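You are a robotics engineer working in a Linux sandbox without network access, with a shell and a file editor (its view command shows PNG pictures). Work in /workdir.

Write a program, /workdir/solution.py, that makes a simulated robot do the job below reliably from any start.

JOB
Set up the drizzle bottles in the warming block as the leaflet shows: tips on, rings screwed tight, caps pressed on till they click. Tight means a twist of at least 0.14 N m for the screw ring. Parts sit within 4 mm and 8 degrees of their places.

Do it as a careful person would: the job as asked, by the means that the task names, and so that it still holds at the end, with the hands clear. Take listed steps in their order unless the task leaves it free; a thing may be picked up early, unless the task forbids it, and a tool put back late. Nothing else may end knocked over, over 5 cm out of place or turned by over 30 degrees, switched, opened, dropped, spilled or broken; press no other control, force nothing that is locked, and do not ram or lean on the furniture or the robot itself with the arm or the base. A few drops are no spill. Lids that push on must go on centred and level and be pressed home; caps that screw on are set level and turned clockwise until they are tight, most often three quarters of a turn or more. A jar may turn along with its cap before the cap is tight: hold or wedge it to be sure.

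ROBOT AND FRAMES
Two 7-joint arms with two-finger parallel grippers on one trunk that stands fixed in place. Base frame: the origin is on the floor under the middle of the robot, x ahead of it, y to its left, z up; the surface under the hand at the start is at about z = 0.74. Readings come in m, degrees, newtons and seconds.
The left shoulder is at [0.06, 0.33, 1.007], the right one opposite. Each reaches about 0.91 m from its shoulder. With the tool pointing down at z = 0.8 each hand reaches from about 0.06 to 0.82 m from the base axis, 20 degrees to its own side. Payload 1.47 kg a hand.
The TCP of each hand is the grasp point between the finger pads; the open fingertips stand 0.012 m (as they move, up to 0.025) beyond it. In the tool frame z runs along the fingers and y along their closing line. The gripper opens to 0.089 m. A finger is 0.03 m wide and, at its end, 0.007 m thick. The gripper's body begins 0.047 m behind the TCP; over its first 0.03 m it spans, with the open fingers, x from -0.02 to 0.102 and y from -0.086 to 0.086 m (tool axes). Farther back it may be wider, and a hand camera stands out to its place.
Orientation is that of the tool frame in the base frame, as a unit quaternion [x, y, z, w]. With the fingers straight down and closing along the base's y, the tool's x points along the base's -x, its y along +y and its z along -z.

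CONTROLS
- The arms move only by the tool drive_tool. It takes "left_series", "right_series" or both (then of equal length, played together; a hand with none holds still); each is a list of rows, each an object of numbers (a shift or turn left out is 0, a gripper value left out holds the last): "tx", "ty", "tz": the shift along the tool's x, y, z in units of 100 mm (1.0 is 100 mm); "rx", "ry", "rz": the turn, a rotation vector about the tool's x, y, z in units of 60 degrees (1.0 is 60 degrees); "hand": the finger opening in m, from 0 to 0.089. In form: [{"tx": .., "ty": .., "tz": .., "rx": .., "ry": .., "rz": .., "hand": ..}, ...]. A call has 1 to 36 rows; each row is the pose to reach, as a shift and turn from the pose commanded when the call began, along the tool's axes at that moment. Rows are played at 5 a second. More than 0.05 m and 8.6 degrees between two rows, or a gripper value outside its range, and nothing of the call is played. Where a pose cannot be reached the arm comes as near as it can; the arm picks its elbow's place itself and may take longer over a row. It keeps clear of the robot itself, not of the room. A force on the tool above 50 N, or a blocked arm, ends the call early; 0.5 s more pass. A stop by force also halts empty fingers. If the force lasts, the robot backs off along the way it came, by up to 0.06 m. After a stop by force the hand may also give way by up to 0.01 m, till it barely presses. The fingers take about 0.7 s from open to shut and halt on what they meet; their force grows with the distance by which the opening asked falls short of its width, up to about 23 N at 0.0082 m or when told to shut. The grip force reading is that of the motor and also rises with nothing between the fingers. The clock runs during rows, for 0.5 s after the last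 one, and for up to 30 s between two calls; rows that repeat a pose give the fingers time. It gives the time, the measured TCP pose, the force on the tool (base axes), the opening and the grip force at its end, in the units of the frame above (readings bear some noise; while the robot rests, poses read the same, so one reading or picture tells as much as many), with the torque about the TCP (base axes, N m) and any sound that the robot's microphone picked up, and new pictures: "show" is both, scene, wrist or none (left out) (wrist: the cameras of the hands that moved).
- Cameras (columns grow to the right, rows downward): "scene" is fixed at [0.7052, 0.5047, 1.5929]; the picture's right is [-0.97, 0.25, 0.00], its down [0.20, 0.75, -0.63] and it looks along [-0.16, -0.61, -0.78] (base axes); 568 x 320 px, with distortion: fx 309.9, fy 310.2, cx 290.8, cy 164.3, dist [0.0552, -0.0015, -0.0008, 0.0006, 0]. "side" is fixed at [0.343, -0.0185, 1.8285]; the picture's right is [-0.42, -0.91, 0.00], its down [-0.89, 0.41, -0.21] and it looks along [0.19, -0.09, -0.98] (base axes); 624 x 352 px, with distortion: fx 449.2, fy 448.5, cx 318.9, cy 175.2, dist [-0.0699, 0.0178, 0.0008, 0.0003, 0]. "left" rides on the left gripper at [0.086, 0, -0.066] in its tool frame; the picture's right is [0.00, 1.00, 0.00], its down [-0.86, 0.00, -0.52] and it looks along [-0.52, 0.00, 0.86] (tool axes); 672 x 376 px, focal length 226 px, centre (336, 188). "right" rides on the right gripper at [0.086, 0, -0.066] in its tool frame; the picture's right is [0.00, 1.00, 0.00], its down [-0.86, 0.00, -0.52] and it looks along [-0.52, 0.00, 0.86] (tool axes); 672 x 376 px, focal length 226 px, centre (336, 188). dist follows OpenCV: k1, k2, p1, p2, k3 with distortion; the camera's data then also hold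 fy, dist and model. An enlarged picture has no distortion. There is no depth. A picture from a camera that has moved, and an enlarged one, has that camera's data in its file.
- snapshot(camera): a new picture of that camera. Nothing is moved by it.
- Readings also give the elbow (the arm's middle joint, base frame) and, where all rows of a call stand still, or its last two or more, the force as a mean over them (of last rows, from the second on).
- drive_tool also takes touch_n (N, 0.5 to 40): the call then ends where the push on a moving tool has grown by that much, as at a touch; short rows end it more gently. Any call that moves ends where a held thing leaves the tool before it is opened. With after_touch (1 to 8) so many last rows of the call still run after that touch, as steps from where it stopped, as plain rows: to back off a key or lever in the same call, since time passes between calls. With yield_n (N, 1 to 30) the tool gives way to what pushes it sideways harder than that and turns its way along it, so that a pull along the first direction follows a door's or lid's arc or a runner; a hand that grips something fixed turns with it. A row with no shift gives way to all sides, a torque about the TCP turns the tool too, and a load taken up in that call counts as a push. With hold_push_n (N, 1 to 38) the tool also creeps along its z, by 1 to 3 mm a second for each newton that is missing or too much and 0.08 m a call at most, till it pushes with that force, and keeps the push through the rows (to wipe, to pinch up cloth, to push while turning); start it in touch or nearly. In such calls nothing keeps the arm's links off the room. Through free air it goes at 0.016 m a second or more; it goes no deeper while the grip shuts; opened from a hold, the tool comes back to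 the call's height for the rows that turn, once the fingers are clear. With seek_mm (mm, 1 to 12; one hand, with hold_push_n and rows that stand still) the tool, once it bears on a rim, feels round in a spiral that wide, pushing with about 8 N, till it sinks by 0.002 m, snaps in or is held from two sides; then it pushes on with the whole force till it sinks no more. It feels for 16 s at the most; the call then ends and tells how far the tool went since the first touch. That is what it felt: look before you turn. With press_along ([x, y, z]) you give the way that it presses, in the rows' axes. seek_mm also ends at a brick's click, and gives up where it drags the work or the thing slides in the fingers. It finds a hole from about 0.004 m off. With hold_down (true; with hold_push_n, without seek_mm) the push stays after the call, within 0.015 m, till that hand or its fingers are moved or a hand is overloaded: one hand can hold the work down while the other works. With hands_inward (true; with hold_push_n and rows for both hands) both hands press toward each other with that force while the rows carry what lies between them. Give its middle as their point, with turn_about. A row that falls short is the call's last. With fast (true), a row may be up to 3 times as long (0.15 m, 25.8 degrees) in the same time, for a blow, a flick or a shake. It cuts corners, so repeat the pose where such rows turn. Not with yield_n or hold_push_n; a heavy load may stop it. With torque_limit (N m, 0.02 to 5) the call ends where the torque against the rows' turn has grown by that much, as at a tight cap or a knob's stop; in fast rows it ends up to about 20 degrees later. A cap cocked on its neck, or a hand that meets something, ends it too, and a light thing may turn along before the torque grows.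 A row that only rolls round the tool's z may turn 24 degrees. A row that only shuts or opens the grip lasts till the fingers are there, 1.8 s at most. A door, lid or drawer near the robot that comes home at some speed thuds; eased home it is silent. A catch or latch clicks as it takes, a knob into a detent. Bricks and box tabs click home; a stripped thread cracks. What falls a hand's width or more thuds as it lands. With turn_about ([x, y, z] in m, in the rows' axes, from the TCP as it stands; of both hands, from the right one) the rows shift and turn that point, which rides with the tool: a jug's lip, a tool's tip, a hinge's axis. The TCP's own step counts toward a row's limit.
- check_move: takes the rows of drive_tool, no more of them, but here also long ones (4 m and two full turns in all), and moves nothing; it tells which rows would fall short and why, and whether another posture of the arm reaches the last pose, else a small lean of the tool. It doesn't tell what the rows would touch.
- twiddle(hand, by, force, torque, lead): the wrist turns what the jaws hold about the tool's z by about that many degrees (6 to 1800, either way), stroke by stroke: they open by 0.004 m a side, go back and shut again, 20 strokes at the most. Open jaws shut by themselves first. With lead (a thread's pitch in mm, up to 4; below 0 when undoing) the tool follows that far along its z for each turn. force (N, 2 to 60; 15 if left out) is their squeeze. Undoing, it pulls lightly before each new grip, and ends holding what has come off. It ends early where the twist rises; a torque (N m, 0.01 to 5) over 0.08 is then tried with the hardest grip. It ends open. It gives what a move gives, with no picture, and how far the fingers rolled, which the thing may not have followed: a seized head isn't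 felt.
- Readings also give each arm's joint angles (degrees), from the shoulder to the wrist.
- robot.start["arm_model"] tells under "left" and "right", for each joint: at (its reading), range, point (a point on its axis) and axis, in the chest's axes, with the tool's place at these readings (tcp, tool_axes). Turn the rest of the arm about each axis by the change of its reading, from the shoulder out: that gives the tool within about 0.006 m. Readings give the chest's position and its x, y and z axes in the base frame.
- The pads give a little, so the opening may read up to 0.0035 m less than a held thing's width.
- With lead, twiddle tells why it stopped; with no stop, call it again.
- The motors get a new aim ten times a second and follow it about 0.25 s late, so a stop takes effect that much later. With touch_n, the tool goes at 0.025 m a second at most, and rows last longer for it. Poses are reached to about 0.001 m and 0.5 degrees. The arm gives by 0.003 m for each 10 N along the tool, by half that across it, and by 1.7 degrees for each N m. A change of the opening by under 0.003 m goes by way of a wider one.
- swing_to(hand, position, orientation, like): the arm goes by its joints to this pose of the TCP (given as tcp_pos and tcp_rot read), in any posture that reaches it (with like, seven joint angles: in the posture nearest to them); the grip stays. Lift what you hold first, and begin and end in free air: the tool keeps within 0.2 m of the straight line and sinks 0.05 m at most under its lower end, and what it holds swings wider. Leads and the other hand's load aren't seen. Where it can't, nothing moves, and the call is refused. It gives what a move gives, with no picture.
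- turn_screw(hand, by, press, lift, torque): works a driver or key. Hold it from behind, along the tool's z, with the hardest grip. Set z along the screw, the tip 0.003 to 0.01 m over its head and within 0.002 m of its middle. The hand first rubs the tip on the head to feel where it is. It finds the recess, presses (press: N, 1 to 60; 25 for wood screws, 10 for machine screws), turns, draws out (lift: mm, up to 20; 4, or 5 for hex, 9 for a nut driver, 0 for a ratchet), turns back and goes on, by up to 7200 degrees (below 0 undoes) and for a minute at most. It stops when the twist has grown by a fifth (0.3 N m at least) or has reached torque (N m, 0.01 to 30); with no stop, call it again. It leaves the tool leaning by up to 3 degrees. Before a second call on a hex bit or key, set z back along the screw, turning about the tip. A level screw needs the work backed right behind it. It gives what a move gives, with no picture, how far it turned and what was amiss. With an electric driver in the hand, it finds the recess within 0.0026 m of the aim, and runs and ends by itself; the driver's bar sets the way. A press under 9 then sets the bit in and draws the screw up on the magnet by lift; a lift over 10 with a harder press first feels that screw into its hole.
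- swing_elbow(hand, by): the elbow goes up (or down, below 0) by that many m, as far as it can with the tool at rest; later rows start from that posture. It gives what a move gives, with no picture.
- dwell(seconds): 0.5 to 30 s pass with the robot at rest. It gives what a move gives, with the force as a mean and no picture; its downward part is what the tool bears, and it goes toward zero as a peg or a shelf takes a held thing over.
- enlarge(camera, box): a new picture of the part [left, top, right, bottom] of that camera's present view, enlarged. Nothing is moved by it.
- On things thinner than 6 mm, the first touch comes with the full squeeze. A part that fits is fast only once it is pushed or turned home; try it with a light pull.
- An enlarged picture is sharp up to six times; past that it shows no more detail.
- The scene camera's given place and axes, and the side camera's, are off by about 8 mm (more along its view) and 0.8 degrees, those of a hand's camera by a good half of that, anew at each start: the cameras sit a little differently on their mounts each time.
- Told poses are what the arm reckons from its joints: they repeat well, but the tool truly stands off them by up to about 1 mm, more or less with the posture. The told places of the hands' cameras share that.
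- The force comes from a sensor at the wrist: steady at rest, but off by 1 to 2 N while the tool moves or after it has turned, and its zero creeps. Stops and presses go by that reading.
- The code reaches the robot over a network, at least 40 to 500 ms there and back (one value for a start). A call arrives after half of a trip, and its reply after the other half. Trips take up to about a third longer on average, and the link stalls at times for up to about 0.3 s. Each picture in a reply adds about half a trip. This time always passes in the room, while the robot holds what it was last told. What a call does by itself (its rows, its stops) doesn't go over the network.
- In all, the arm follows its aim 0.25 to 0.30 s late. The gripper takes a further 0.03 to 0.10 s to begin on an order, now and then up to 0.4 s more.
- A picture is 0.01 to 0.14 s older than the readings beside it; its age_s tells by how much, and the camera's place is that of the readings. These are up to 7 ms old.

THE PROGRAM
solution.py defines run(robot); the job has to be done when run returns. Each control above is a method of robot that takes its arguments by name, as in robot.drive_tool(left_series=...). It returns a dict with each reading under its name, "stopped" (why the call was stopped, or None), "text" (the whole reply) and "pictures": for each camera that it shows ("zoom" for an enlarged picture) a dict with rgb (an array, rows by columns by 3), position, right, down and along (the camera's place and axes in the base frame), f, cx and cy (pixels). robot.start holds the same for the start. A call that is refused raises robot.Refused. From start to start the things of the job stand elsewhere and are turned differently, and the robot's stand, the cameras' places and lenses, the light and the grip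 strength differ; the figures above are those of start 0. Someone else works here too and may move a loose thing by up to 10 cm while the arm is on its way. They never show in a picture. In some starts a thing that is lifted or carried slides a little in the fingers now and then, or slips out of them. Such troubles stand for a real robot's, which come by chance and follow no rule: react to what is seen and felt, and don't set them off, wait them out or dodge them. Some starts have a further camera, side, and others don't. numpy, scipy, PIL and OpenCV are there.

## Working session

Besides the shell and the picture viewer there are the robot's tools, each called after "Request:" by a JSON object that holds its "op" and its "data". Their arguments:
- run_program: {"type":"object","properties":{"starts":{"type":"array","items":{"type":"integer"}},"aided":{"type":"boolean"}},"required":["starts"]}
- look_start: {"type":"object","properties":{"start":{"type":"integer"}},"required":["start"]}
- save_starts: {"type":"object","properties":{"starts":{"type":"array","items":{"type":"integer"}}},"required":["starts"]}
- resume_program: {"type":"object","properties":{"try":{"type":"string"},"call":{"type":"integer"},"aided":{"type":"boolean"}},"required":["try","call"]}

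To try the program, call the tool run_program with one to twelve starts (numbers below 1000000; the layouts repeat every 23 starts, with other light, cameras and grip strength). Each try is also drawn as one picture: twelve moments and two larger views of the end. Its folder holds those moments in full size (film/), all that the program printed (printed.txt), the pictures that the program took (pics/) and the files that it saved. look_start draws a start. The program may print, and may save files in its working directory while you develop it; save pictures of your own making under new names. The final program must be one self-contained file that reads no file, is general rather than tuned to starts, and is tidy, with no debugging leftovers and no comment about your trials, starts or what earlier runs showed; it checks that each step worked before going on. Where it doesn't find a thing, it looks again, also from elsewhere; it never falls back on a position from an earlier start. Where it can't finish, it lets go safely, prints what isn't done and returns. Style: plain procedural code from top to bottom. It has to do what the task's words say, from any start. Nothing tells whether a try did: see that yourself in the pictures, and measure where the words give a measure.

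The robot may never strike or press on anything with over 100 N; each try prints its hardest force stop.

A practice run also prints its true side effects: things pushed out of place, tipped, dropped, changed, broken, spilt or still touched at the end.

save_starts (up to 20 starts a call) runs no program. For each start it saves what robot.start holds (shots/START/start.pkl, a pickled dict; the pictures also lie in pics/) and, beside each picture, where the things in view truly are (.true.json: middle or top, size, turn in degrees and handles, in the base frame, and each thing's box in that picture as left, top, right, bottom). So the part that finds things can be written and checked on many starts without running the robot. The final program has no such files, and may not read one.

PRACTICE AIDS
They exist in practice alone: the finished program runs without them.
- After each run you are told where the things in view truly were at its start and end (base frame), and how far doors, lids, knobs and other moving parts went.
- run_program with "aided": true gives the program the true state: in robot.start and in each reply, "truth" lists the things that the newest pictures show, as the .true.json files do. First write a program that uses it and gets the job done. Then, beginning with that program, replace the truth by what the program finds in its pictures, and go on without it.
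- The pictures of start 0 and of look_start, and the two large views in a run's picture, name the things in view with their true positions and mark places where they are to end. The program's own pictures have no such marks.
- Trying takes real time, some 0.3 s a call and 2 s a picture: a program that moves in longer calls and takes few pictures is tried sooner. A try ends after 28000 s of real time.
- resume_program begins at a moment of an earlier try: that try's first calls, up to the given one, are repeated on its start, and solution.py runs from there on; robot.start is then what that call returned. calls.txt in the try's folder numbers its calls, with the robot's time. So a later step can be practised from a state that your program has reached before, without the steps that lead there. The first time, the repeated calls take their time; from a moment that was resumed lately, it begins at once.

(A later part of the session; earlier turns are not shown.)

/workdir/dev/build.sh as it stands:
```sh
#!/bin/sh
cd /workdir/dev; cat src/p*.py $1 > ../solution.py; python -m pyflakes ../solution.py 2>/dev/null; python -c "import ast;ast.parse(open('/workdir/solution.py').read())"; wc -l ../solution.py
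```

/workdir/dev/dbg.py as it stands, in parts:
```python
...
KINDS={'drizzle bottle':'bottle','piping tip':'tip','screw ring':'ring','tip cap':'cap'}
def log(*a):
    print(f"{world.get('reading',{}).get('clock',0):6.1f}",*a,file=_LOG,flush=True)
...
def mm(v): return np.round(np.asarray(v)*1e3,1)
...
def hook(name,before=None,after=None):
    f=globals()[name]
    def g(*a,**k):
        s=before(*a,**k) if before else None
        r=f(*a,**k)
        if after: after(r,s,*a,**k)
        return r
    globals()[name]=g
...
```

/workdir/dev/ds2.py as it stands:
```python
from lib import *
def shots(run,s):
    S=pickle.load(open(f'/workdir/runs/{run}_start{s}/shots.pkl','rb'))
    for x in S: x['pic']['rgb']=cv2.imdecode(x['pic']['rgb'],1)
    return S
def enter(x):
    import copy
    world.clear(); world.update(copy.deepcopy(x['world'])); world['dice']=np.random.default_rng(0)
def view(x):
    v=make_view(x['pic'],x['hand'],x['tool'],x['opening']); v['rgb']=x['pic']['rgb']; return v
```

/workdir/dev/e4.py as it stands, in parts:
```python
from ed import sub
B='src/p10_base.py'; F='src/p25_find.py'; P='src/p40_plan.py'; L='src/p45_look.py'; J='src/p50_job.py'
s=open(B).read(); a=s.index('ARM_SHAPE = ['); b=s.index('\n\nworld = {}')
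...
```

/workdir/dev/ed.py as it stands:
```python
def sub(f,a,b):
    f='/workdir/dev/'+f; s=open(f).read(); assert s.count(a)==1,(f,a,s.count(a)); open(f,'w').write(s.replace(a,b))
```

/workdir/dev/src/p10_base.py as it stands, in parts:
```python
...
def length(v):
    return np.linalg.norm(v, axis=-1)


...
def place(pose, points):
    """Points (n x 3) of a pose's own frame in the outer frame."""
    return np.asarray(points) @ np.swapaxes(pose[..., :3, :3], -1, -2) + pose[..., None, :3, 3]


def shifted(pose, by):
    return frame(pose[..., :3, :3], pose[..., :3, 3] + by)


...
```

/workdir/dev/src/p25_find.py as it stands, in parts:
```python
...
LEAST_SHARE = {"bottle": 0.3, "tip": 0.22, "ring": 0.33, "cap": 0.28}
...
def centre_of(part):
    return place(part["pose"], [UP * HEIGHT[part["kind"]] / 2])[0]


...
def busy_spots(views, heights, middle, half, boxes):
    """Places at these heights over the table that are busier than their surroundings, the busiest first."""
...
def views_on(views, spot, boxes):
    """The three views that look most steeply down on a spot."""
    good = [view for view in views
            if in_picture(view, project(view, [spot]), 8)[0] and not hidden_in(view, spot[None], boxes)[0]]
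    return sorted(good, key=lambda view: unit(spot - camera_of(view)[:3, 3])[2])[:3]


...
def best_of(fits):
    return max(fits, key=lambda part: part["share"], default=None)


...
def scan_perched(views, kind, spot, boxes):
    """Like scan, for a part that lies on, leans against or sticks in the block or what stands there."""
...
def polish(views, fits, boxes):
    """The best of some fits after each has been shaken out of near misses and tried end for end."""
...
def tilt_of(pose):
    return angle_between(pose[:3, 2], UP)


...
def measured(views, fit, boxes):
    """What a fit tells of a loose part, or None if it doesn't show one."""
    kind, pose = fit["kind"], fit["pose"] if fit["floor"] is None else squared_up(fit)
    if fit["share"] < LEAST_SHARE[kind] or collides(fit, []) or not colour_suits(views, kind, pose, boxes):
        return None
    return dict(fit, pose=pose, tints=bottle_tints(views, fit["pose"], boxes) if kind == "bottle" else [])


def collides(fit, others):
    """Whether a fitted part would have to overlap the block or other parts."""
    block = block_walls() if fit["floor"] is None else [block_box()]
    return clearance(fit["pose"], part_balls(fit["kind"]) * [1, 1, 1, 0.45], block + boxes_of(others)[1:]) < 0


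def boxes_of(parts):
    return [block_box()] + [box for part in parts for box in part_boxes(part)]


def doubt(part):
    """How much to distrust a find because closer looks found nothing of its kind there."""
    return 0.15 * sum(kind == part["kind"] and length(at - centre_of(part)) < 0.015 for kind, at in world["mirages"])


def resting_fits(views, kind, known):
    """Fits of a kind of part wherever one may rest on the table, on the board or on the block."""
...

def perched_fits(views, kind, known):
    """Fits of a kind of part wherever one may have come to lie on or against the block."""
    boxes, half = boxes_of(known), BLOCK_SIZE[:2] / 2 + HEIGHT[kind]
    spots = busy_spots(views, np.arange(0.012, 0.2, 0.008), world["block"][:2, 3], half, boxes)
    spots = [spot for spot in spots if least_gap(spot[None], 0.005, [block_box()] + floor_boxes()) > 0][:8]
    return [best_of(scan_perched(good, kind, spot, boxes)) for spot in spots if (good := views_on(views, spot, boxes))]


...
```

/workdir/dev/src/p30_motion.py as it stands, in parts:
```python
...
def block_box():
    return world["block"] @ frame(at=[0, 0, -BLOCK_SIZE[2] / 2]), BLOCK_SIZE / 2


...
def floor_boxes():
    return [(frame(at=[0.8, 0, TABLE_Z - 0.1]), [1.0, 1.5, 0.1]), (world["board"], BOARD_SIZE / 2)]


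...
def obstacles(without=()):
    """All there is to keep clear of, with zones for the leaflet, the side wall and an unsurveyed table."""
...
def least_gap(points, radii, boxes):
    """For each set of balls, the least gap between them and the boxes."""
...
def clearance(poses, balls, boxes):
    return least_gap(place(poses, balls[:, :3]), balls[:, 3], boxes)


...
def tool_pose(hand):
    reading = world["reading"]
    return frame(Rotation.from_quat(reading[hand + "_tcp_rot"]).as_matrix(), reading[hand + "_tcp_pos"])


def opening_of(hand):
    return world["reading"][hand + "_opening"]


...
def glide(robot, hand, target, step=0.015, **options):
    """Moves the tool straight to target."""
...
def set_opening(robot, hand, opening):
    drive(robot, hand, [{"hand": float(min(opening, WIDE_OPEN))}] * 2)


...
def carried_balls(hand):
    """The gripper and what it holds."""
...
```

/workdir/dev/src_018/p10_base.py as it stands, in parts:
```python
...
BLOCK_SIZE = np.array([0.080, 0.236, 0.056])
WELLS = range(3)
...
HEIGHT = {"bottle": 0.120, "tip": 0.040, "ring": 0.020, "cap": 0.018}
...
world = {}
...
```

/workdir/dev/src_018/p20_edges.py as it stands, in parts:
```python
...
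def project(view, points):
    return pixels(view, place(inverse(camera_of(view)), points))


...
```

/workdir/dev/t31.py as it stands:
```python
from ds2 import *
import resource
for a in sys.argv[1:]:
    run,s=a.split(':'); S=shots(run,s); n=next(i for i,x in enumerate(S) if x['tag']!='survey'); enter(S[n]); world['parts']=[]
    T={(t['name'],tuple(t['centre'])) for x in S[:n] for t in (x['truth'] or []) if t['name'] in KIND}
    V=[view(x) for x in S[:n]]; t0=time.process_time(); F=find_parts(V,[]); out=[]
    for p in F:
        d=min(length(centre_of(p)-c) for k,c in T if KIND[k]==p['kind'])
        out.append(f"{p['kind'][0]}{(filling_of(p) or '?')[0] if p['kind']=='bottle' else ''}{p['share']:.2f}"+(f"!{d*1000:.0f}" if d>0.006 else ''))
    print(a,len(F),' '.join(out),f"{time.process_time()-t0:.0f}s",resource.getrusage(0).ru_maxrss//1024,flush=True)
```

```bash
cd /workdir/dev; python - <<'EOF'
from ed import sub
F='src/p25_find.py'
old=open(F).read()
a=old.index('def perched_fits(')
sub(F,old[a:],'''def blanked(view, boxes):
    """A view without the edges that these boxes account for."""
    keep, corners = np.ones(view["colour"].shape[:2], np.uint8), np.array(list(itertools.product((-1, 1), repeat=3)))
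    for pose, half in boxes:
        outline = cv2.convexHull(project(view, place(pose, corners * np.add(half, 0.003))).astype(np.int32))
        cv2.fillConvexPoly(keep, outline, 0)
    return {key: view[key] for key in view.keys() - {"busy", "maps"}} | {"tensor": view["tensor"] * keep[..., None]}


def perched_fits(views, kind, known):
    """Fits of a kind of part wherever one may have come to lie on or against the block."""
    boxes, half = boxes_of(known), BLOCK_SIZE[:2] / 2 + HEIGHT[kind]
    views = [blanked(view, boxes[1:]) for view in views]
    spots = busy_spots(views, np.arange(0.012, 0.2, 0.008), world["block"][:2, 3], half, boxes)
    spots = [spot for spot in spots if least_gap(spot[None], 0.005, [block_box()] + floor_boxes()) > 0][:12]
    return [best_of(scan_perched(good, kind, spot, boxes)) for spot in spots if (good := views_on(views, spot, boxes))]


def choose(views, fits, known):
    """The known parts, and as many of the most credible fits as their kind still lacks."""
    parts, boxes = list(known), boxes_of(known)
    for fit in sorted(filter(None, fits), key=lambda fit: doubt(fit) - fit["share"]):
        kind = fit["kind"]
        if lacks(parts, kind) and fit["share"] > LEAST_SHARE[kind] and not collides(fit, parts):
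            if tilt_of(fit["pose"]) > 8 and kind == "ring":
                fit = polish(views_on(views, centre_of(fit), boxes), [fit], boxes)
            part = measured(views, fit, boxes)
            parts += [dict(part, well=None, tries=0)] if part else []
    return parts


def lacks(parts, kind):
    return sum(part["kind"] == kind for part in parts) < len(WELLS)


def find_parts(views, parts, fallen):
    """The given parts and the further ones that the views show. If some may have fallen, odd poses are tried too."""
    kinds, given = ("bottle", "ring", "cap", "tip"), len(parts)
    for kind in kinds:
        if lacks(parts, kind):
            parts = choose(views, resting_fits(views, kind, parts), parts)
    unsure = [part for part in parts[given:] if part["share"] - doubt(part) < LEAST_SHARE[part["kind"]]]
    parts = [part for part in parts if not any(part is other for other in unsure)]
    for kind in kinds:
        if fallen and lacks(parts, kind):
            parts = choose(views, perched_fits(views, kind, parts) + [p for p in unsure if p["kind"] == kind], parts)
    return parts
''')
EOF
export OMP_NUM_THREADS=1 OPENBLAS_NUM_THREADS=1; python t42.py | sed 's/np.float64//g'
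```

```text
[665.06 -70.23 808.19]
   spot [581. -56. 880.] ((0.37), array([634., -69., 839.]), 74) [(0.2), (0.15), (0.37), (0.36), (0.27), (0.3), (0.32), (0.29)] 2.2s
   spot [581. -64. 848.] ((0.41), array([634., -70., 835.]), 74) [(0.41), (0.39), (0.36), (0.35), (0.36), (0.34), (0.39), (0.28)] 3.4s
   spot [613. -96. 840.] ((0.19), array([ 601., -115.,  887.]), 159) [(0.13), (0.12), (0.12), (0.13), (0.13), (0.12), (0.11), (0.19)] 9.9s
   spot [605. -52. 936.] ((0.16), array([595., -26., 874.]), 20) [(0.16), (0.13), (0.08), (0.12), (0.1), (0.08), (0.08), (0.12)] 1.3s
   spot [613. -44. 840.] ((0.25), array([639., -19., 873.]), 155) [(0.2), (0.25), (0.21), (0.09), (0.1), (0.14), (0.18), (0.16)] 9.5s
   spot [ 685. -164.  816.] ((0.12), array([ 663., -121.,  829.]), 123) [(0.09), (0.08), (0.11), (0.06), (0.11), (0.12), (0.12), (0.11)] 7.6s
   spot [ 705. -112.  928.] ((0.14), array([693., -58., 900.]), 71) [(0.14), (0.13), (0.11), (0.13), (0.11), (0.12), (0.11), (0.14)] 0.9s
   spot [ 685. -120.  816.] ((0.15), array([ 637., -148.,  780.]), 56) [(0.15), (0.15), (0.11), (0.13), (0.11), (0.14), (0.12), (0.1)] 7.6s
   spot [ 661. -112.  872.] ((0.12), array([ 673., -144.,  827.]), 31) [(0.09), (0.11), (0.11), (0.11), (0.1), (0.09), (0.1), (0.12)] 4.8s
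   spot [609. -80. 936.] ((0.12), array([632., -40., 922.]), 63) [(0.12), (0.07), (0.07), (0.08), (0.11), (0.09), (0.08), (0.1)] 1.0s
   spot [ 645. -124.  816.] ((0.18), array([ 646., -123.,  843.]), 162) [(0.08), (0.17), (0.08), (0.08), (0.18), (0.16), (0.09), (0.18)] 7.7s
   spot [ 645. -164.  816.] ((0.19), array([ 664., -111.,  822.]), 107) [(0.14), (0.13), (0.19), (0.1), (0.11), (0.06), (0.09), (0.02)] 7.6s
bottle pink 0.5 [836. 124. 812.] 0.0 0.752
ring  0.54 [458. -80. 751.] 14.4 0.7400000000000001
ring  0.53 [ 853. -147.  763.] 0.0 0.7520000000000001
ring  0.53 [ 599. -427.  760.] 180.0 0.752
cap  0.73 [ 635. -370.  760.] 0.0 0.752
cap  0.63 [ 548. -399.  748.] 0.0 0.74
cap  0.6 [ 552. -362.  748.] 0.0 0.74
tip  0.5 [ 730. -244.  770.] 0.0 0.752
tip  0.47 [ 709. -310.  770.] 0.0 0.752
tip  0.33 [ 539. -269.  747.] 107.0 0.74
bottle white 0.41 [634. -70. 835.] 74.3 None
120s
('right', 1, (2.4011685932170774), array([[ 0.9 , -0.02, -0.43],
       [ 0.62, -0.07,  0.84]]), array([[-0.27,  0.  , -0.96],
       [-0.04, -1.  ,  0.01],
       [-0.96,  0.04,  0.27]]))
   spot [581. -56. 856.] ((0.39), array([633., -69., 834.]), 75) [(0.39), (0.37), (0.37), (0.34), (0.36), (0.39), (0.35), (0.26)] 3.8s
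   spot [581. -76. 856.] ((0.39), array([633., -69., 833.]), 74) [(0.38), (0.38), (0.36), (0.37), (0.38), (0.39), (0.19), (0.2)] 3.8s
   spot [581. -60. 896.] ((0.18), array([632., -68., 850.]), 60) [(0.15), (0.13), (0.17), (0.14), (0.13), (0.12), (0.12), (0.18)] 2.2s
   spot [609. -48. 880.] ((0.23), array([594.,  -6., 868.]), 124) [(0.1), (0.11), (0.11), (0.12), (0.09), (0.23), (0.12), (0.13)] 4.6s
   spot [605. -52. 936.] ((0.16), array([594., -30., 871.]), 16) [(0.16), (0.13), (0.14), (0.13), (0.14), (0.13), (0.14), (0.14)] 1.6s
   spot [617. -48. 856.] ((0.18), array([631., -20., 872.]), 162) [(0.17), (0.13), (0.1), (0.15), (0.18), (0.14), (0.16), (0.09)] 6.3s
   spot [613. -92. 848.] ((0.21), array([ 644., -111.,  885.]), 153) [(0.16), (0.19), (0.21), (0.19), (0.15), (0.14), (0.14), (0.17)] 5.2s
   spot [609. -80. 880.] ((0.16), array([ 600., -127.,  825.]), 46) [(0.16), (0.16), (0.11), (0.11), (0.1), (0.13), (0.13), (0.15)] 4.0s
   spot [609. -84. 936.] ((0.17), array([ 593., -110.,  888.]), 57) [(0.11), (0.13), (0.12), (0.17), (0.12), (0.09), (0.1), (0.12)] 1.7s
   spot [693. -48. 840.] ((0.24), array([657., -69., 869.]), 146) [(0.22), (0.17), (0.18), (0.14), (0.18), (0.2), (0.24), (0.21)] 10.0s
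   spot [637. -44. 840.] ((0.28), array([639., -19., 870.]), 161) [(0.22), (0.19), (0.2), (0.28), (0.1), (0.18), (0.22), (0.17)] 10.3s
   spot [ 713. -160.  912.] None [] 3.8s
ring  0.67 [461. -80. 750.] 0.0 0.74
ring  0.54 [ 599. -428.  760.] 0.0 0.752
ring  0.52 [ 853. -147.  763.] 0.0 0.752
cap  0.71 [ 635. -370.  759.] 0.0 0.752
cap  0.65 [ 548. -399.  748.] 0.0 0.74
cap  0.65 [ 552. -362.  748.] 0.0 0.74
tip  0.5 [ 709. -310.  770.] 0.0 0.752
tip  0.46 [ 731. -245.  772.] 0.0 0.752
tip  0.27 [ 538. -270.  749.] 107.0 0.74
bottle white 0.39 [633. -69. 833.] 74.1 None
119s
('right', 1, (4.63521138732548), array([[ 0.9 ,  0.04, -0.44],
       [ 0.61, -0.07,  0.84]]), array([[ 0.01,  0.28, -0.96],
       [-1.  , -0.07, -0.03],
       [-0.08,  0.96,  0.27]]))
```

```bash
cd /workdir/dev; sed -i 's/find_parts(V,\[\])/find_parts(V,[],False)/' t31.py; export OMP_NUM_THREADS=1 OPENBLAS_NUM_THREADS=1; (python t31.py 015:29 015:41 015:30 014:17 012:22 > o31.txt 2>&1 &) ; cat t29.py | head -70; sleep 200; cat o31.txt
```

```text
import lib
from lib import *
G=lib.__dict__
class Fake:
    class Refused(Exception): pass
    def put(s,hand,pose,joints=None):
        if joints is None:
            j,c=postures(hand,pose[None],joints_of(hand)); joints=j[0] if np.isfinite(c[0]) else joints_of(hand)
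            if not np.isfinite(c[0]): print('   glide out of reach',sys._getframe(4).f_code.co_name,sys._getframe(5).f_code.co_name)
        path=joints_of(hand)+np.linspace(0.1,1,10)[:,None]*(np.array(joints)-joints_of(hand)); T,M=forward(hand,path); wb=[(frame(at=[0.5, board[1,3]-0.87, 1.0]), [1.0, 0.2, 1.0])]
        g=arm_clearance(hand,path,wb).min(),clearance(T,carried_balls(hand),wb).min()
        if min(g)<0.03: print('   near wall',np.round(g,3).tolist(),[sys._getframe(k).f_code.co_name for k in (3,4,5)],np.round(joints_of(hand)),np.round(joints),pose[:3,3])
        s.wall=min(getattr(s,'wall',9),arm_clearance(hand,path,wb).min(),clearance(T,carried_balls(hand),wb).min())
        r=dict(world['reading']); r[hand+'_tcp_pos']=pose[:3,3]; r[hand+'_tcp_rot']=Rotation.from_matrix(pose[:3,:3]).as_quat(); r[hand+'_joint angles']=joints; r['stopped']=None; r['heard']='snap'
        return r
    def swing_to(s,hand,position,like,orientation): return s.put(hand,frame(Rotation.from_quat(orientation).as_matrix(),position),like)
    def dwell(s,seconds): return world['reading']
    def twiddle(s,hand,**k): return dict(world['reading'],stopped='torque asked for')
    def drive_tool(s,**k):
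        hand='left' if 'left_series' in k else 'right'; row=k[hand+'_series'][-1]
        if 'hand' in row:
            o=row['hand']
            if o==0: o=WIDTH[min(world['parts'],key=lambda p:length(centre_of(p)-tool_pose(hand)[:3,3]-0.018*tool_pose(hand)[:3,2])+0.02*(p['well'] is not None and p['kind']!='ring'))['kind']]
            return dict(world['reading'],**{hand+'_opening':o},stopped=None)
        return s.put(hand,tool_pose(hand)@frame(Rotation.from_rotvec(np.array([row[a] for a in('rx','ry','rz')])*60,degrees=True).as_matrix(),np.array([row[a] for a in('tx','ty','tz')])/10))
G['look']=lambda *a:{}
G['look_closely']=lambda robot,hand,part:look_twice(robot,hand,centre_of(part),0.04,thing_boxes([part]))
G['fit_block']=lambda *a:world['block']
G['find_stack']=lambda robot,hand,well:bool(look_twice(robot,hand,well_floor(well)[:3,3]+0.13*UP,0.04,[]))
G['find_grip']=lambda *a:None
G['inspect']=lambda robot,hand,part:0.0*len(look_twice(robot,hand,centre_of(part),0.04,[]))
G['spot_block']=lambda *a:world['block']; G['calibrate']=lambda h,v,b:b; G['find_parts']=lambda v,k:P if not k else []; G['read_labels']=lambda *a:['pink','white','dark']
cw=clear_way; stat=[]
def clear_way2(hand,t,n):
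    r=cw(hand,t,n); who=sys._getframe(2).f_code.co_name
    if r is None: print('   NO WAY',who,hand,t[:3,3],tool_pose(hand)[:3,3])
    else:
        f=way_faults(hand,r)[1]; stat.append(len(r))
        if f>0.012: print('   lack',who,hand,round(f,3),len(r))
    return r
G['clear_way']=clear_way2
tu=take_up; seq=[]
def take_up2(robot,part,plan):
    seq.append(part['kind'][0]+('' if plan['well'] is not None else '~' if plan['opening']==OPEN_FOR[part['kind']] else '^')+(f"({plan['cost']:.0f})" if plan['cost']>5 else '')); tu(robot,part,plan)
G['take_up']=take_up2
for s in map(int,sys.argv[2:]):
    rng=np.random.default_rng(int(sys.argv[1])+s); t0=time.time()
    truth_world(s,rng); P=world['parts']; blk,board=world['block'],world['board']; R=Fake(); R.start=world['reading']
    tints=list(rng.permutation(np.array([[.3,.3,.3],[1,1,1],[1,.6,.8]])))
    for p in P: p.update(tries=0,tints=[tints.pop()] if p['kind']=='bottle' else [])
    G['begin'](R); world['block']=blk; G['begin_']=G['begin']; G['begin']=lambda r:None; stat.clear()
    seq.clear(); print('==',s); run(R); print('   ',*seq); G['begin']=G['begin_']; print('   wall',round(R.wall,3),np.bincount(stat),round(time.time()-t0),'s',flush=True)
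015:29 12 bd0.61 bp0.60 bw0.54 r0.57 r0.56 r0.53 c0.74 c0.74 c0.49 t0.54 t0.47 t0.41 56s 500
015:41 12 bd0.67 bw0.60 bp0.43 r0.64 r0.64 r0.63 c0.84 c0.83 c0.72 t0.68 t0.52 t0.46 51s 535
015:30 12 bd0.54 bp0.46 bw0.46 r0.62 r0.58 r0.58 c0.75 c0.66 c0.57 t0.57 t0.54 t0.42 55s 535
```

```bash
cd /workdir/dev; sed -i "s/G\['find_parts'\]=lambda v,k:P if not k else \[\]/G['find_parts']=lambda v,k,fallen:P if not k else k/; s/for p in P: p.update(tries=0,/for p in P: p.update(tries=0,floor=0.74,/" t29.py; cp dbg.py dbg_drop.py; cat >> dbg_drop.py <<'EOF'
# ---- practice only: parts are dropped on purpose near their seats
CNT={}; RNG=[]
def maybe_drop(robot,hand):
    if not RNG:
        RNG.append(np.random.default_rng(int(abs(robot.start['left_tcp_pos'][0]*1e4+robot.start['right_tcp_pos'][1]*1e6))+DROP_SEED))
        RNG.append({'bottle':set(RNG[0].choice(4,2,replace=False)+1),**{k:{RNG[0].integers(1,4)} for k in('tip','ring','cap')}})
    rng,when=RNG; k=world['held'][hand]['kind']; CNT[k]=CNT.get(k,0)+1
    if CNT[k] not in when[k]: return
    for _ in range(20):
        a=rng.uniform(0,6.283); r=rng.uniform(0.004,0.035) if k=='bottle' else rng.uniform(0.002,0.04)
        to=shifted(tool_pose(hand),[r*np.cos(a),r*np.sin(a),rng.uniform(0,0.02)])
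        if clearance(to,carried_balls(hand),obstacles())>0.006: break
    else: to=tool_pose(hand)
    d=to[:3,3]-tool_pose(hand)[:3,3]; glide(robot,hand,to)
    log('INJECT drop',k,mm(d)); set_opening(robot,hand,opening_of(hand)+0.012); set_opening(robot,hand,0.0)
    log('   opening',opening_of(hand))
    raise RuntimeError('injected drop')
DROP_SEED=0
for _n in('find_well','find_stack'): hook(_n,lambda robot,hand,well:maybe_drop(robot,hand))
hook('press_home',lambda robot,p:log('PRESS HOME',p['well']))
hook('suppose_seated',lambda *a:log('SUPPOSE',a))
hook('perched_fits',None,lambda r,s,v,kind,known:log('   perched',kind,[(round(float(f['share']),2),mm(centre_of(f)).round().tolist(),round(tilt_of(f['pose']))) for f in sorted(filter(None,r),key=lambda f:-f['share'])[:3]]))
def truth_near(r,s,robot):
    T={}
    for x in SHOTS[-10:]:
        for t in x['truth'] or []:
            if t['name'] in KINDS: T[KINDS[t['name']],tuple(t['centre'])]=t['tilt']
    for (k,c),tilt in T.items():
        if not any(p['kind']==k and length(centre_of(p)-c)<0.008 for p in world['parts']): log('    MISSED',k,c,tilt)
hook('survey',None,truth_near)
EOF
export OMP_NUM_THREADS=1 OPENBLAS_NUM_THREADS=1; python t29.py 1 3 8 | tail -20; cat o31.txt; ./build.sh dbg_drop.py
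```

```text
== 3
All three bottles are set up.
    c~ b b b t t t r r r c c c
   wall 0.061 [ 0  0 50 11  2] 31 s
== 8
All three bottles are set up.
    b b b t~(7) t(7) t t r r r c~ c c c
   wall 0.037 [ 0  0 48 14  4] 27 s
015:29 12 bd0.61 bp0.60 bw0.54 r0.57 r0.56 r0.53 c0.74 c0.74 c0.49 t0.54 t0.47 t0.41 56s 500
015:41 12 bd0.67 bw0.60 bp0.43 r0.64 r0.64 r0.63 c0.84 c0.83 c0.72 t0.68 t0.52 t0.46 51s 535
015:30 12 bd0.54 bp0.46 bw0.46 r0.62 r0.58 r0.58 c0.75 c0.66 c0.57 t0.57 t0.54 t0.42 55s 535
014:17 12 bp0.55 bw0.55 bd0.47 r0.62 r0.59 r0.59 c0.82 c0.71 c0.52 t0.62 t0.54 t0.53 53s 535
012:22 12 bd0.60 bp0.57 bw0.50 r0.71 r0.66 r0.51 c0.76 c0.74 c0.59 t0.57 t0.51 t0.51 52s 535
2106 ../solution.py
```

Request:
{"op": "run_program", "data": {"starts": [200,201,202,203,204,205,206,207], "aided": true}}

```text
start 200: the program ran to its end; ended at 1697 s after 871 calls; force stops 0; side effects: db tip on the floor; picture: runs/021_start200/film.png
truly, at the start (base frame, m): drizzle bottle middle [0.755, 0.337, 0.812], turned 47.0 degrees; piping tip middle [0.596, -0.258, 0.772], turned -40.0 degrees; drizzle bottle middle [0.707, 0.153, 0.812], turned -101.0 degrees; piping tip middle [0.766, -0.374, 0.748], turned 44.0 degrees; drizzle bottle middle [0.721, 0.077, 0.812], turned -137.0 degrees; piping tip middle [0.777, -0.255, 0.772], turned 176.0 degrees; screw ring middle [0.503, -0.331, 0.75], turned -78.0 degrees; tip cap middle [0.486, -0.203, 0.749], turned 107.0 degrees; screw ring middle [0.785, -0.143, 0.762], turned 114.0 degrees; tip cap middle [0.601, -0.301, 0.761], turned -123.0 degrees; screw ring middle [0.718, -0.043, 0.762], turned 42.0 degrees; tip cap middle [0.475, -0.056, 0.749], turned 15.0 degrees; warming block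 middle [0.615, 0.03, 0.78], turned -90.0 degrees; drizzle set parts board middle [0.675, 0.03, 0.746], turned -90.0 degrees
truly, at the end (base frame, m): drizzle bottle middle [0.616, 0.107, 0.826], turned 0.0 degrees; piping tip middle [0.614, 0.03, 0.899], turned 165.0 degrees; drizzle bottle middle [0.615, 0.029, 0.826], turned 90.0 degrees; piping tip middle [0.617, -0.046, 0.899], turned 119.0 degrees; drizzle bottle middle [0.616, -0.046, 0.826], turned -90.0 degrees; piping tip middle [0.199, -0.335, 0.008], turned -12.0 degrees; screw ring middle [0.503, -0.331, 0.75], turned -78.0 degrees; tip cap middle [0.486, -0.203, 0.749], turned 107.0 degrees; screw ring middle [0.785, -0.143, 0.762], turned 114.0 degrees; tip cap middle [0.601, -0.301, 0.761], turned -123.0 degrees; screw ring middle [0.718, -0.043, 0.762], turned 42.0 degrees; tip cap middle [0.475, -0.056, 0.749], turned 15.0 degrees
Setback: injected drop
Setback: injected drop
Setback: the seat for a bottle doesn't look as it should
Setback: injected drop
Setback: no tip is at hand
Setback: no tip is at hand
Setback: a tip isn't where it was seen
Setback: no tip is at hand
Setback: no tip is at hand
Setback: a tip isn't where it was seen
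Setback: a tip isn't where it was seen
Setback: no tip is at hand
Setback: no tip is at hand
Setback: a tip isn't where it was seen
Not done (wells count from the right): tip at well 3, ring at well 1, ring at well 2, ring at well 3, cap at well 1, cap at well 2, cap at well 3

start 201: the program ran to its end; ended at 1726 s after 826 calls; force stops 0; side effects: none; picture: runs/021_start201/film.png
truly, at the start (base frame, m): drizzle bottle middle [0.375, 0.236, 0.762], turned -52.0 degrees; piping tip middle [0.724, -0.398, 0.772], turned -23.0 degrees; drizzle bottle middle [0.442, -0.026, 0.8], turned -63.0 degrees; piping tip middle [0.69, -0.113, 0.772], turned -176.0 degrees; drizzle bottle middle [0.605, 0.256, 0.812], turned 18.0 degrees; piping tip middle [0.717, -0.255, 0.772], turned 96.0 degrees; screw ring middle [0.666, 0.005, 0.762], turned -7.0 degrees; tip cap middle [0.636, -0.232, 0.761], turned -156.0 degrees; screw ring middle [0.614, -0.401, 0.762], turned 107.0 degrees; tip cap middle [0.466, -0.393, 0.749], turned 150.0 degrees; screw ring middle [0.43, -0.158, 0.75], turned 82.0 degrees; tip cap middle [0.443, -0.253, 0.749], turned 117.0 degrees; warming block middle [0.565, -0.07, 0.78], turned -90.0 degrees; drizzle set parts board middle [0.625, -0.07, 0.746], turned -90.0 degrees
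truly, at the end (base frame, m): drizzle bottle middle [0.565, 0.006, 0.826], turned 91.0 degrees; piping tip middle [0.566, -0.147, 0.899], turned 121.0 degrees; drizzle bottle middle [0.565, -0.07, 0.826], turned -179.0 degrees; piping tip middle [0.565, 0.006, 0.899], turned -141.0 degrees; drizzle bottle middle [0.565, -0.146, 0.826], turned 1.0 degrees; piping tip middle [0.565, -0.07, 0.899], turned -124.0 degrees; screw ring middle [0.565, -0.07, 0.874], turned 2.0 degrees; tip cap middle [0.566, -0.147, 0.92], turned -174.0 degrees; screw ring middle [0.565, -0.146, 0.874], turned 107.0 degrees; tip cap middle [0.565, 0.006, 0.92], turned 175.0 degrees; screw ring middle [0.565, 0.006, 0.874], turned 129.0 degrees; tip cap middle [0.565, -0.07, 0.92], turned 41.0 degrees; truffle middle [0.5, 0.633, 0.748], turned 36.0 degrees
Setback: injected drop
Setback: the left arm stopped on its way: stopped (left hand): the held thing left the tool; the commanded pose is now the measured one
Setback: injected drop
Setback: a bottle isn't where it was seen
Setback: injected drop
Setback: injected drop
Setback: injected drop
All three bottles are set up.

start 202: the program ran to its end; ended at 2508 s after 1196 calls; force stops 0; side effects: none; picture: runs/021_start202/film.png
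truly, at the start (base frame, m): drizzle bottle middle [0.638, 0.443, 0.812], turned 5.0 degrees; piping tip middle [0.808, -0.096, 0.772], turned -113.0 degrees; drizzle bottle middle [0.828, 0.191, 0.812], turned 19.0 degrees; piping tip middle [0.741, 0.17, 0.772], turned -16.0 degrees; drizzle bottle middle [0.476, 0.363, 0.762], turned 91.0 degrees; piping tip middle [0.651, -0.329, 0.76], turned -139.0 degrees; screw ring middle [0.541, 0.093, 0.75], turned 42.0 degrees; tip cap middle [0.749, -0.12, 0.761], turned 72.0 degrees; screw ring middle [0.527, -0.068, 0.75], turned -57.0 degrees; tip cap middle [0.544, -0.006, 0.749], turned 98.0 degrees; screw ring middle [0.774, -0.284, 0.762], turned 27.0 degrees; tip cap middle [0.691, -0.104, 0.761], turned 104.0 degrees; warming block middle [0.665, 0.08, 0.78], turned -90.0 degrees
truly, at the end (base frame, m): drizzle bottle middle [0.665, 0.156, 0.826], turned 0.0 degrees; piping tip middle [0.665, 0.08, 0.899], turned -150.0 degrees; drizzle bottle middle [0.665, 0.08, 0.826], turned -89.0 degrees; piping tip middle [0.665, 0.155, 0.899], turned 58.0 degrees; drizzle bottle middle [0.665, 0.004, 0.826], turned -179.0 degrees; piping tip middle [0.665, 0.005, 0.899], turned -3.0 degrees; screw ring middle [0.665, 0.08, 0.874], turned 89.0 degrees; tip cap middle [0.665, 0.005, 0.92], turned 71.0 degrees; screw ring middle [0.665, 0.156, 0.874], turned -88.0 degrees; tip cap middle [0.665, 0.155, 0.92], turned -143.0 degrees; screw ring middle [0.665, 0.004, 0.874], turned 32.0 degrees; tip cap middle [0.642, 0.123, 0.815], turned -1.0 degrees
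Setback: injected drop
Setback: injected drop
Setback: injected drop
Setback: a tip wasn't grasped
Setback: injected drop
Setback: injected drop
Setback: no cap is at hand
Setback: no cap is at hand
Setback: no cap is at hand
Setback: no cap is at hand
Setback: no cap is at hand
Setback: no cap is at hand
Setback: no cap is at hand
Setback: no cap is at hand
Setback: no cap is at hand
Setback: no cap is at hand
Not done (wells count from the right): cap at well 2

start 203: the program ran to its end; ended at 2155 s after 1066 calls; force stops 0; side effects: none; picture: runs/021_start203/film.png
truly, at the start (base frame, m): drizzle bottle middle [0.486, 0.277, 0.812], turned -96.0 degrees; piping tip middle [0.428, -0.329, 0.76], turned -113.0 degrees; drizzle bottle middle [0.433, 0.039, 0.8], turned -63.0 degrees; piping tip middle [0.751, -0.184, 0.772], turned -131.0 degrees; drizzle bottle middle [0.646, 0.456, 0.762], turned 117.0 degrees; piping tip middle [0.448, -0.186, 0.76], turned -29.0 degrees; screw ring middle [0.745, 0.021, 0.762], turned -80.0 degrees; tip cap middle [0.492, -0.373, 0.761], turned 1.0 degrees; screw ring middle [0.508, -0.269, 0.762], turned 116.0 degrees; tip cap middle [0.66, -0.383, 0.761], turned -114.0 degrees; screw ring middle [0.646, 0.003, 0.762], turned -97.0 degrees; tip cap middle [0.431, -0.034, 0.749], turned -173.0 degrees; warming block middle [0.565, -0.02, 0.78], turned -90.0 degrees; drizzle set parts board middle [0.625, -0.02, 0.746], turned -90.0 degrees
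truly, at the end (base frame, m): drizzle bottle middle [0.566, 0.057, 0.826], turned -180.0 degrees; piping tip middle [0.565, -0.096, 0.899], turned -90.0 degrees; drizzle bottle middle [0.565, -0.021, 0.826], turned 0.0 degrees; piping tip middle [0.565, -0.021, 0.899], turned -100.0 degrees; drizzle bottle middle [0.566, -0.096, 0.826], turned 1.0 degrees; piping tip middle [0.566, 0.057, 0.899], turned -41.0 degrees; screw ring middle [0.142, -0.09, 0.063], turned -35.0 degrees; tip cap middle [0.492, -0.373, 0.761], turned 1.0 degrees; screw ring middle [0.566, -0.096, 0.874], turned -3.0 degrees; tip cap middle [0.66, -0.383, 0.761], turned -114.0 degrees; screw ring middle [0.566, 0.057, 0.874], turned -83.0 degrees; tip cap middle [0.431, -0.034, 0.749], turned -173.0 degrees; truffle middle [0.5, 0.683, 0.748], turned 36.0 degrees
Setback: injected drop
Setback: injected drop
Setback: injected drop
Setback: no tip is at hand
Setback: injected drop
Setback: no ring is at hand
Setback: no ring is at hand
Setback: no ring is at hand
Setback: no ring is at hand
Setback: a ring isn't where it was seen
Setback: no ring is at hand
Setback: no ring is at hand
Setback: no ring is at hand
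Setback: no ring is at hand
Setback: no ring is at hand
Not done (wells count from the right): ring at well 2, cap at well 1, cap at well 2, cap at well 3

start 204: the program ran to its end; ended at 1631 s after 770 calls; force stops 0; side effects: none; picture: runs/021_start204/film.png
truly, at the start (base frame, m): drizzle bottle middle [0.424, 0.007, 0.8], turned 78.0 degrees; piping tip middle [0.496, -0.305, 0.772], turned 93.0 degrees; drizzle bottle middle [0.706, 0.038, 0.812], turned 50.0 degrees; piping tip middle [0.758, -0.245, 0.772], turned 77.0 degrees; drizzle bottle middle [0.579, 0.17, 0.812], turned -56.0 degrees; piping tip middle [0.451, -0.377, 0.76], turned 31.0 degrees; screw ring middle [0.733, -0.361, 0.762], turned 14.0 degrees; tip cap middle [0.688, -0.406, 0.749], turned -118.0 degrees; screw ring middle [0.744, -0.082, 0.762], turned 44.0 degrees; tip cap middle [0.576, -0.412, 0.749], turned -173.0 degrees; screw ring middle [0.451, -0.118, 0.75], turned 75.0 degrees; tip cap middle [0.583, -0.295, 0.761], turned -164.0 degrees; warming block middle [0.565, -0.02, 0.78], turned -90.0 degrees; drizzle set parts board middle [0.625, -0.02, 0.746], turned -90.0 degrees
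truly, at the end (base frame, m): drizzle bottle middle [0.565, 0.056, 0.826], turned 91.0 degrees; piping tip middle [0.564, -0.02, 0.899], turned -62.0 degrees; drizzle bottle middle [0.564, -0.02, 0.826], turned 1.0 degrees; piping tip middle [0.565, 0.056, 0.899], turned -13.0 degrees; drizzle bottle middle [0.565, -0.096, 0.826], turned -90.0 degrees; piping tip middle [0.565, -0.096, 0.899], turned -5.0 degrees; screw ring middle [0.564, -0.02, 0.874], turned 61.0 degrees; tip cap middle [0.565, -0.096, 0.92], turned -148.0 degrees; screw ring middle [0.565, -0.096, 0.874], turned -130.0 degrees; tip cap middle [0.564, -0.02, 0.92], turned -97.0 degrees; screw ring middle [0.565, 0.056, 0.874], turned -14.0 degrees; tip cap middle [0.565, 0.056, 0.92], turned 76.0 degrees; truffle middle [0.5, 0.683, 0.748], turned 36.0 degrees
Setback: injected drop
Setback: a bottle isn't where it was seen
Setback: injected drop
Setback: injected drop
Setback: injected drop
Setback: injected drop
All three bottles are set up.

start 205: the program ran to its end; ended at 2704 s after 1212 calls; force stops 0; side effects: none; picture: runs/021_start205/film.png
truly, at the start (base frame, m): drizzle bottle middle [0.661, 0.311, 0.812], turned -174.0 degrees; piping tip middle [0.507, -0.17, 0.76], turned 102.0 degrees; drizzle bottle middle [0.752, 0.226, 0.812], turned 87.0 degrees; piping tip middle [0.536, 0.115, 0.772], turned -34.0 degrees; drizzle bottle middle [0.555, 0.295, 0.812], turned 47.0 degrees; piping tip middle [0.528, -0.111, 0.772], turned 162.0 degrees; screw ring middle [0.501, -0.253, 0.75], turned 63.0 degrees; tip cap middle [0.715, -0.027, 0.761], turned 124.0 degrees; screw ring middle [0.77, 0.059, 0.762], turned -24.0 degrees; tip cap middle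 [0.5, -0.056, 0.749], turned 91.0 degrees; screw ring middle [0.61, -0.284, 0.762], turned -176.0 degrees; tip cap middle [0.703, -0.162, 0.761], turned -35.0 degrees; warming block middle [0.615, 0.08, 0.78], turned -90.0 degrees; drizzle set parts board middle [0.675, 0.08, 0.746], turned -90.0 degrees
truly, at the end (base frame, m): drizzle bottle middle [0.615, 0.156, 0.826], turned -89.0 degrees; piping tip middle [0.615, 0.005, 0.899], turned 130.0 degrees; drizzle bottle middle [0.615, 0.08, 0.826], turned 0.0 degrees; piping tip middle [0.615, 0.08, 0.899], turned 16.0 degrees; drizzle bottle middle [0.615, 0.005, 0.826], turned -179.0 degrees; piping tip middle [0.615, 0.155, 0.899], turned -90.0 degrees; screw ring middle [0.615, 0.156, 0.874], turned 88.0 degrees; tip cap middle [0.603, 0.041, 0.815], turned -179.0 degrees; screw ring middle [0.615, 0.005, 0.874], turned 141.0 degrees; tip cap middle [0.615, 0.08, 0.92], turned -105.0 degrees; screw ring middle [0.615, 0.08, 0.874], turned -37.0 degrees; tip cap middle [0.615, 0.005, 0.92], turned 108.0 degrees
Setback: injected drop
Setback: injected drop
Setback: the left arm stopped on its way: stopped (left hand): the held thing left the tool; the commanded pose is now the measured one
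Setback: a tip wasn't grasped
Setback: injected drop
Setback: injected drop
Setback: injected drop
Setback: no cap is at hand
Setback: no cap is at hand
Setback: no cap is at hand
Setback: no cap is at hand
Setback: no cap is at hand
Setback: no cap is at hand
Setback: no cap is at hand
Setback: no cap is at hand
Setback: no cap is at hand
Setback: no cap is at hand
Not done (wells count from the right): cap at well 3

start 206: the program ran to its end; ended at 2306 s after 1134 calls; force stops 0; side effects: none; picture: runs/021_start206/film.png
truly, at the start (base frame, m): drizzle bottle middle [0.721, -0.134, 0.812], turned -55.0 degrees; piping tip middle [0.63, 0.081, 0.772], turned -60.0 degrees; drizzle bottle middle [0.425, 0.247, 0.762], turned -103.0 degrees; piping tip middle [0.58, -0.4, 0.772], turned -79.0 degrees; drizzle bottle middle [0.699, 0.288, 0.812], turned 116.0 degrees; piping tip middle [0.49, -0.177, 0.76], turned 11.0 degrees; screw ring middle [0.774, -0.26, 0.762], turned -125.0 degrees; tip cap middle [0.753, -0.028, 0.761], turned -47.0 degrees; screw ring middle [0.76, -0.409, 0.762], turned 163.0 degrees; tip cap middle [0.727, -0.333, 0.761], turned 42.0 degrees; screw ring middle [0.513, -0.114, 0.757], turned 41.0 degrees; tip cap middle [0.488, -0.044, 0.749], turned -51.0 degrees; warming block middle [0.615, -0.07, 0.78], turned -90.0 degrees; drizzle set parts board middle [0.675, -0.07, 0.746], turned -90.0 degrees
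truly, at the end (base frame, m): drizzle bottle middle [0.616, 0.006, 0.826], turned 0.0 degrees; piping tip middle [0.616, 0.006, 0.899], turned -176.0 degrees; drizzle bottle middle [0.615, -0.07, 0.826], turned 90.0 degrees; piping tip middle [0.615, -0.071, 0.899], turned -35.0 degrees; drizzle bottle middle [0.615, -0.146, 0.826], turned -90.0 degrees; piping tip middle [0.615, -0.147, 0.899], turned 40.0 degrees; screw ring middle [0.615, -0.07, 0.874], turned 161.0 degrees; tip cap middle [0.602, 0.036, 0.817], turned 8.0 degrees; screw ring middle [0.615, -0.146, 0.874], turned 32.0 degrees; tip cap middle [0.615, -0.071, 0.92], turned 25.0 degrees; screw ring middle [0.616, 0.006, 0.874], turned 83.0 degrees; tip cap middle [0.615, -0.147, 0.92], turned -156.0 degrees
Setback: injected drop
Setback: injected drop
Setback: the right arm stopped on its way: stopped (right hand): the held thing left the tool; the commanded pose is now the measured one
Setback: injected drop
Setback: injected drop
Setback: injected drop
Setback: no cap is at hand
Setback: no cap is at hand
Setback: no cap is at hand
Setback: no cap is at hand
Setback: no cap is at hand
Setback: no cap is at hand
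Setback: no cap is at hand
Setback: no cap is at hand
Setback: no cap is at hand
Not done (wells count from the right): cap at well 3

start 207: the program ran to its end; ended at 1253 s after 700 calls; force stops 1, the hardest at 50 N; side effects: none; picture: runs/021_start207/film.png
truly, at the start (base frame, m): drizzle bottle middle [0.714, -0.063, 0.812], turned -139.0 degrees; piping tip middle [0.621, -0.296, 0.772], turned -59.0 degrees; drizzle bottle middle [0.657, 0.222, 0.812], turned -175.0 degrees; piping tip middle [0.657, -0.057, 0.772], turned -174.0 degrees; drizzle bottle middle [0.433, 0.214, 0.8], turned -106.0 degrees; piping tip middle [0.643, -0.015, 0.772], turned 80.0 degrees; screw ring middle [0.465, -0.386, 0.756], turned 96.0 degrees; tip cap middle [0.652, -0.171, 0.761], turned 104.0 degrees; screw ring middle [0.441, -0.208, 0.75], turned -7.0 degrees; tip cap middle [0.442, -0.334, 0.749], turned -121.0 degrees; screw ring middle [0.522, -0.405, 0.756], turned -11.0 degrees; tip cap middle [0.496, -0.282, 0.761], turned 47.0 degrees; warming block middle [0.565, -0.02, 0.78], turned -90.0 degrees; drizzle set parts board middle [0.625, -0.02, 0.746], turned -90.0 degrees
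truly, at the end (base frame, m): drizzle bottle middle [0.565, 0.057, 0.826], turned -90.0 degrees; piping tip middle [0.565, -0.097, 0.899], turned -135.0 degrees; drizzle bottle middle [0.565, -0.019, 0.826], turned 0.0 degrees; piping tip middle [0.699, -0.131, 0.76], turned -38.0 degrees; drizzle bottle middle [0.565, -0.096, 0.826], turned 1.0 degrees; piping tip middle [0.565, -0.02, 0.899], turned 6.0 degrees; screw ring middle [0.465, -0.386, 0.756], turned 96.0 degrees; tip cap middle [0.652, -0.171, 0.761], turned 104.0 degrees; screw ring middle [0.441, -0.208, 0.75], turned -7.0 degrees; tip cap middle [0.442, -0.334, 0.749], turned -121.0 degrees; screw ring middle [0.42, 0.0, 0.75], turned -74.0 degrees; tip cap middle [0.496, -0.282, 0.761], turned 47.0 degrees; truffle middle [0.5, 0.683, 0.748], turned 36.0 degrees
Setback: injected drop
Setback: the right arm stopped on its way: stopped (right hand): the force on the tool passed its limit at 50 N (the readings are from after the stop); the commanded pose is now the measured one
Setback: injected drop
Setback: injected drop
Setback: no tip is at hand
Setback: no tip is at hand
Setback: a tip isn't where it was seen
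Setback: no tip is at hand
Setback: a tip isn't where it was seen
Setback: no tip is at hand
Setback: no tip is at hand
Setback: no tip is at hand
Setback: no tip is at hand
Setback: no tip is at hand
Not done (wells count from the right): tip at well 3, ring at well 1, ring at well 2, ring at well 3, cap at well 1, cap at well 2, cap at well 3
```

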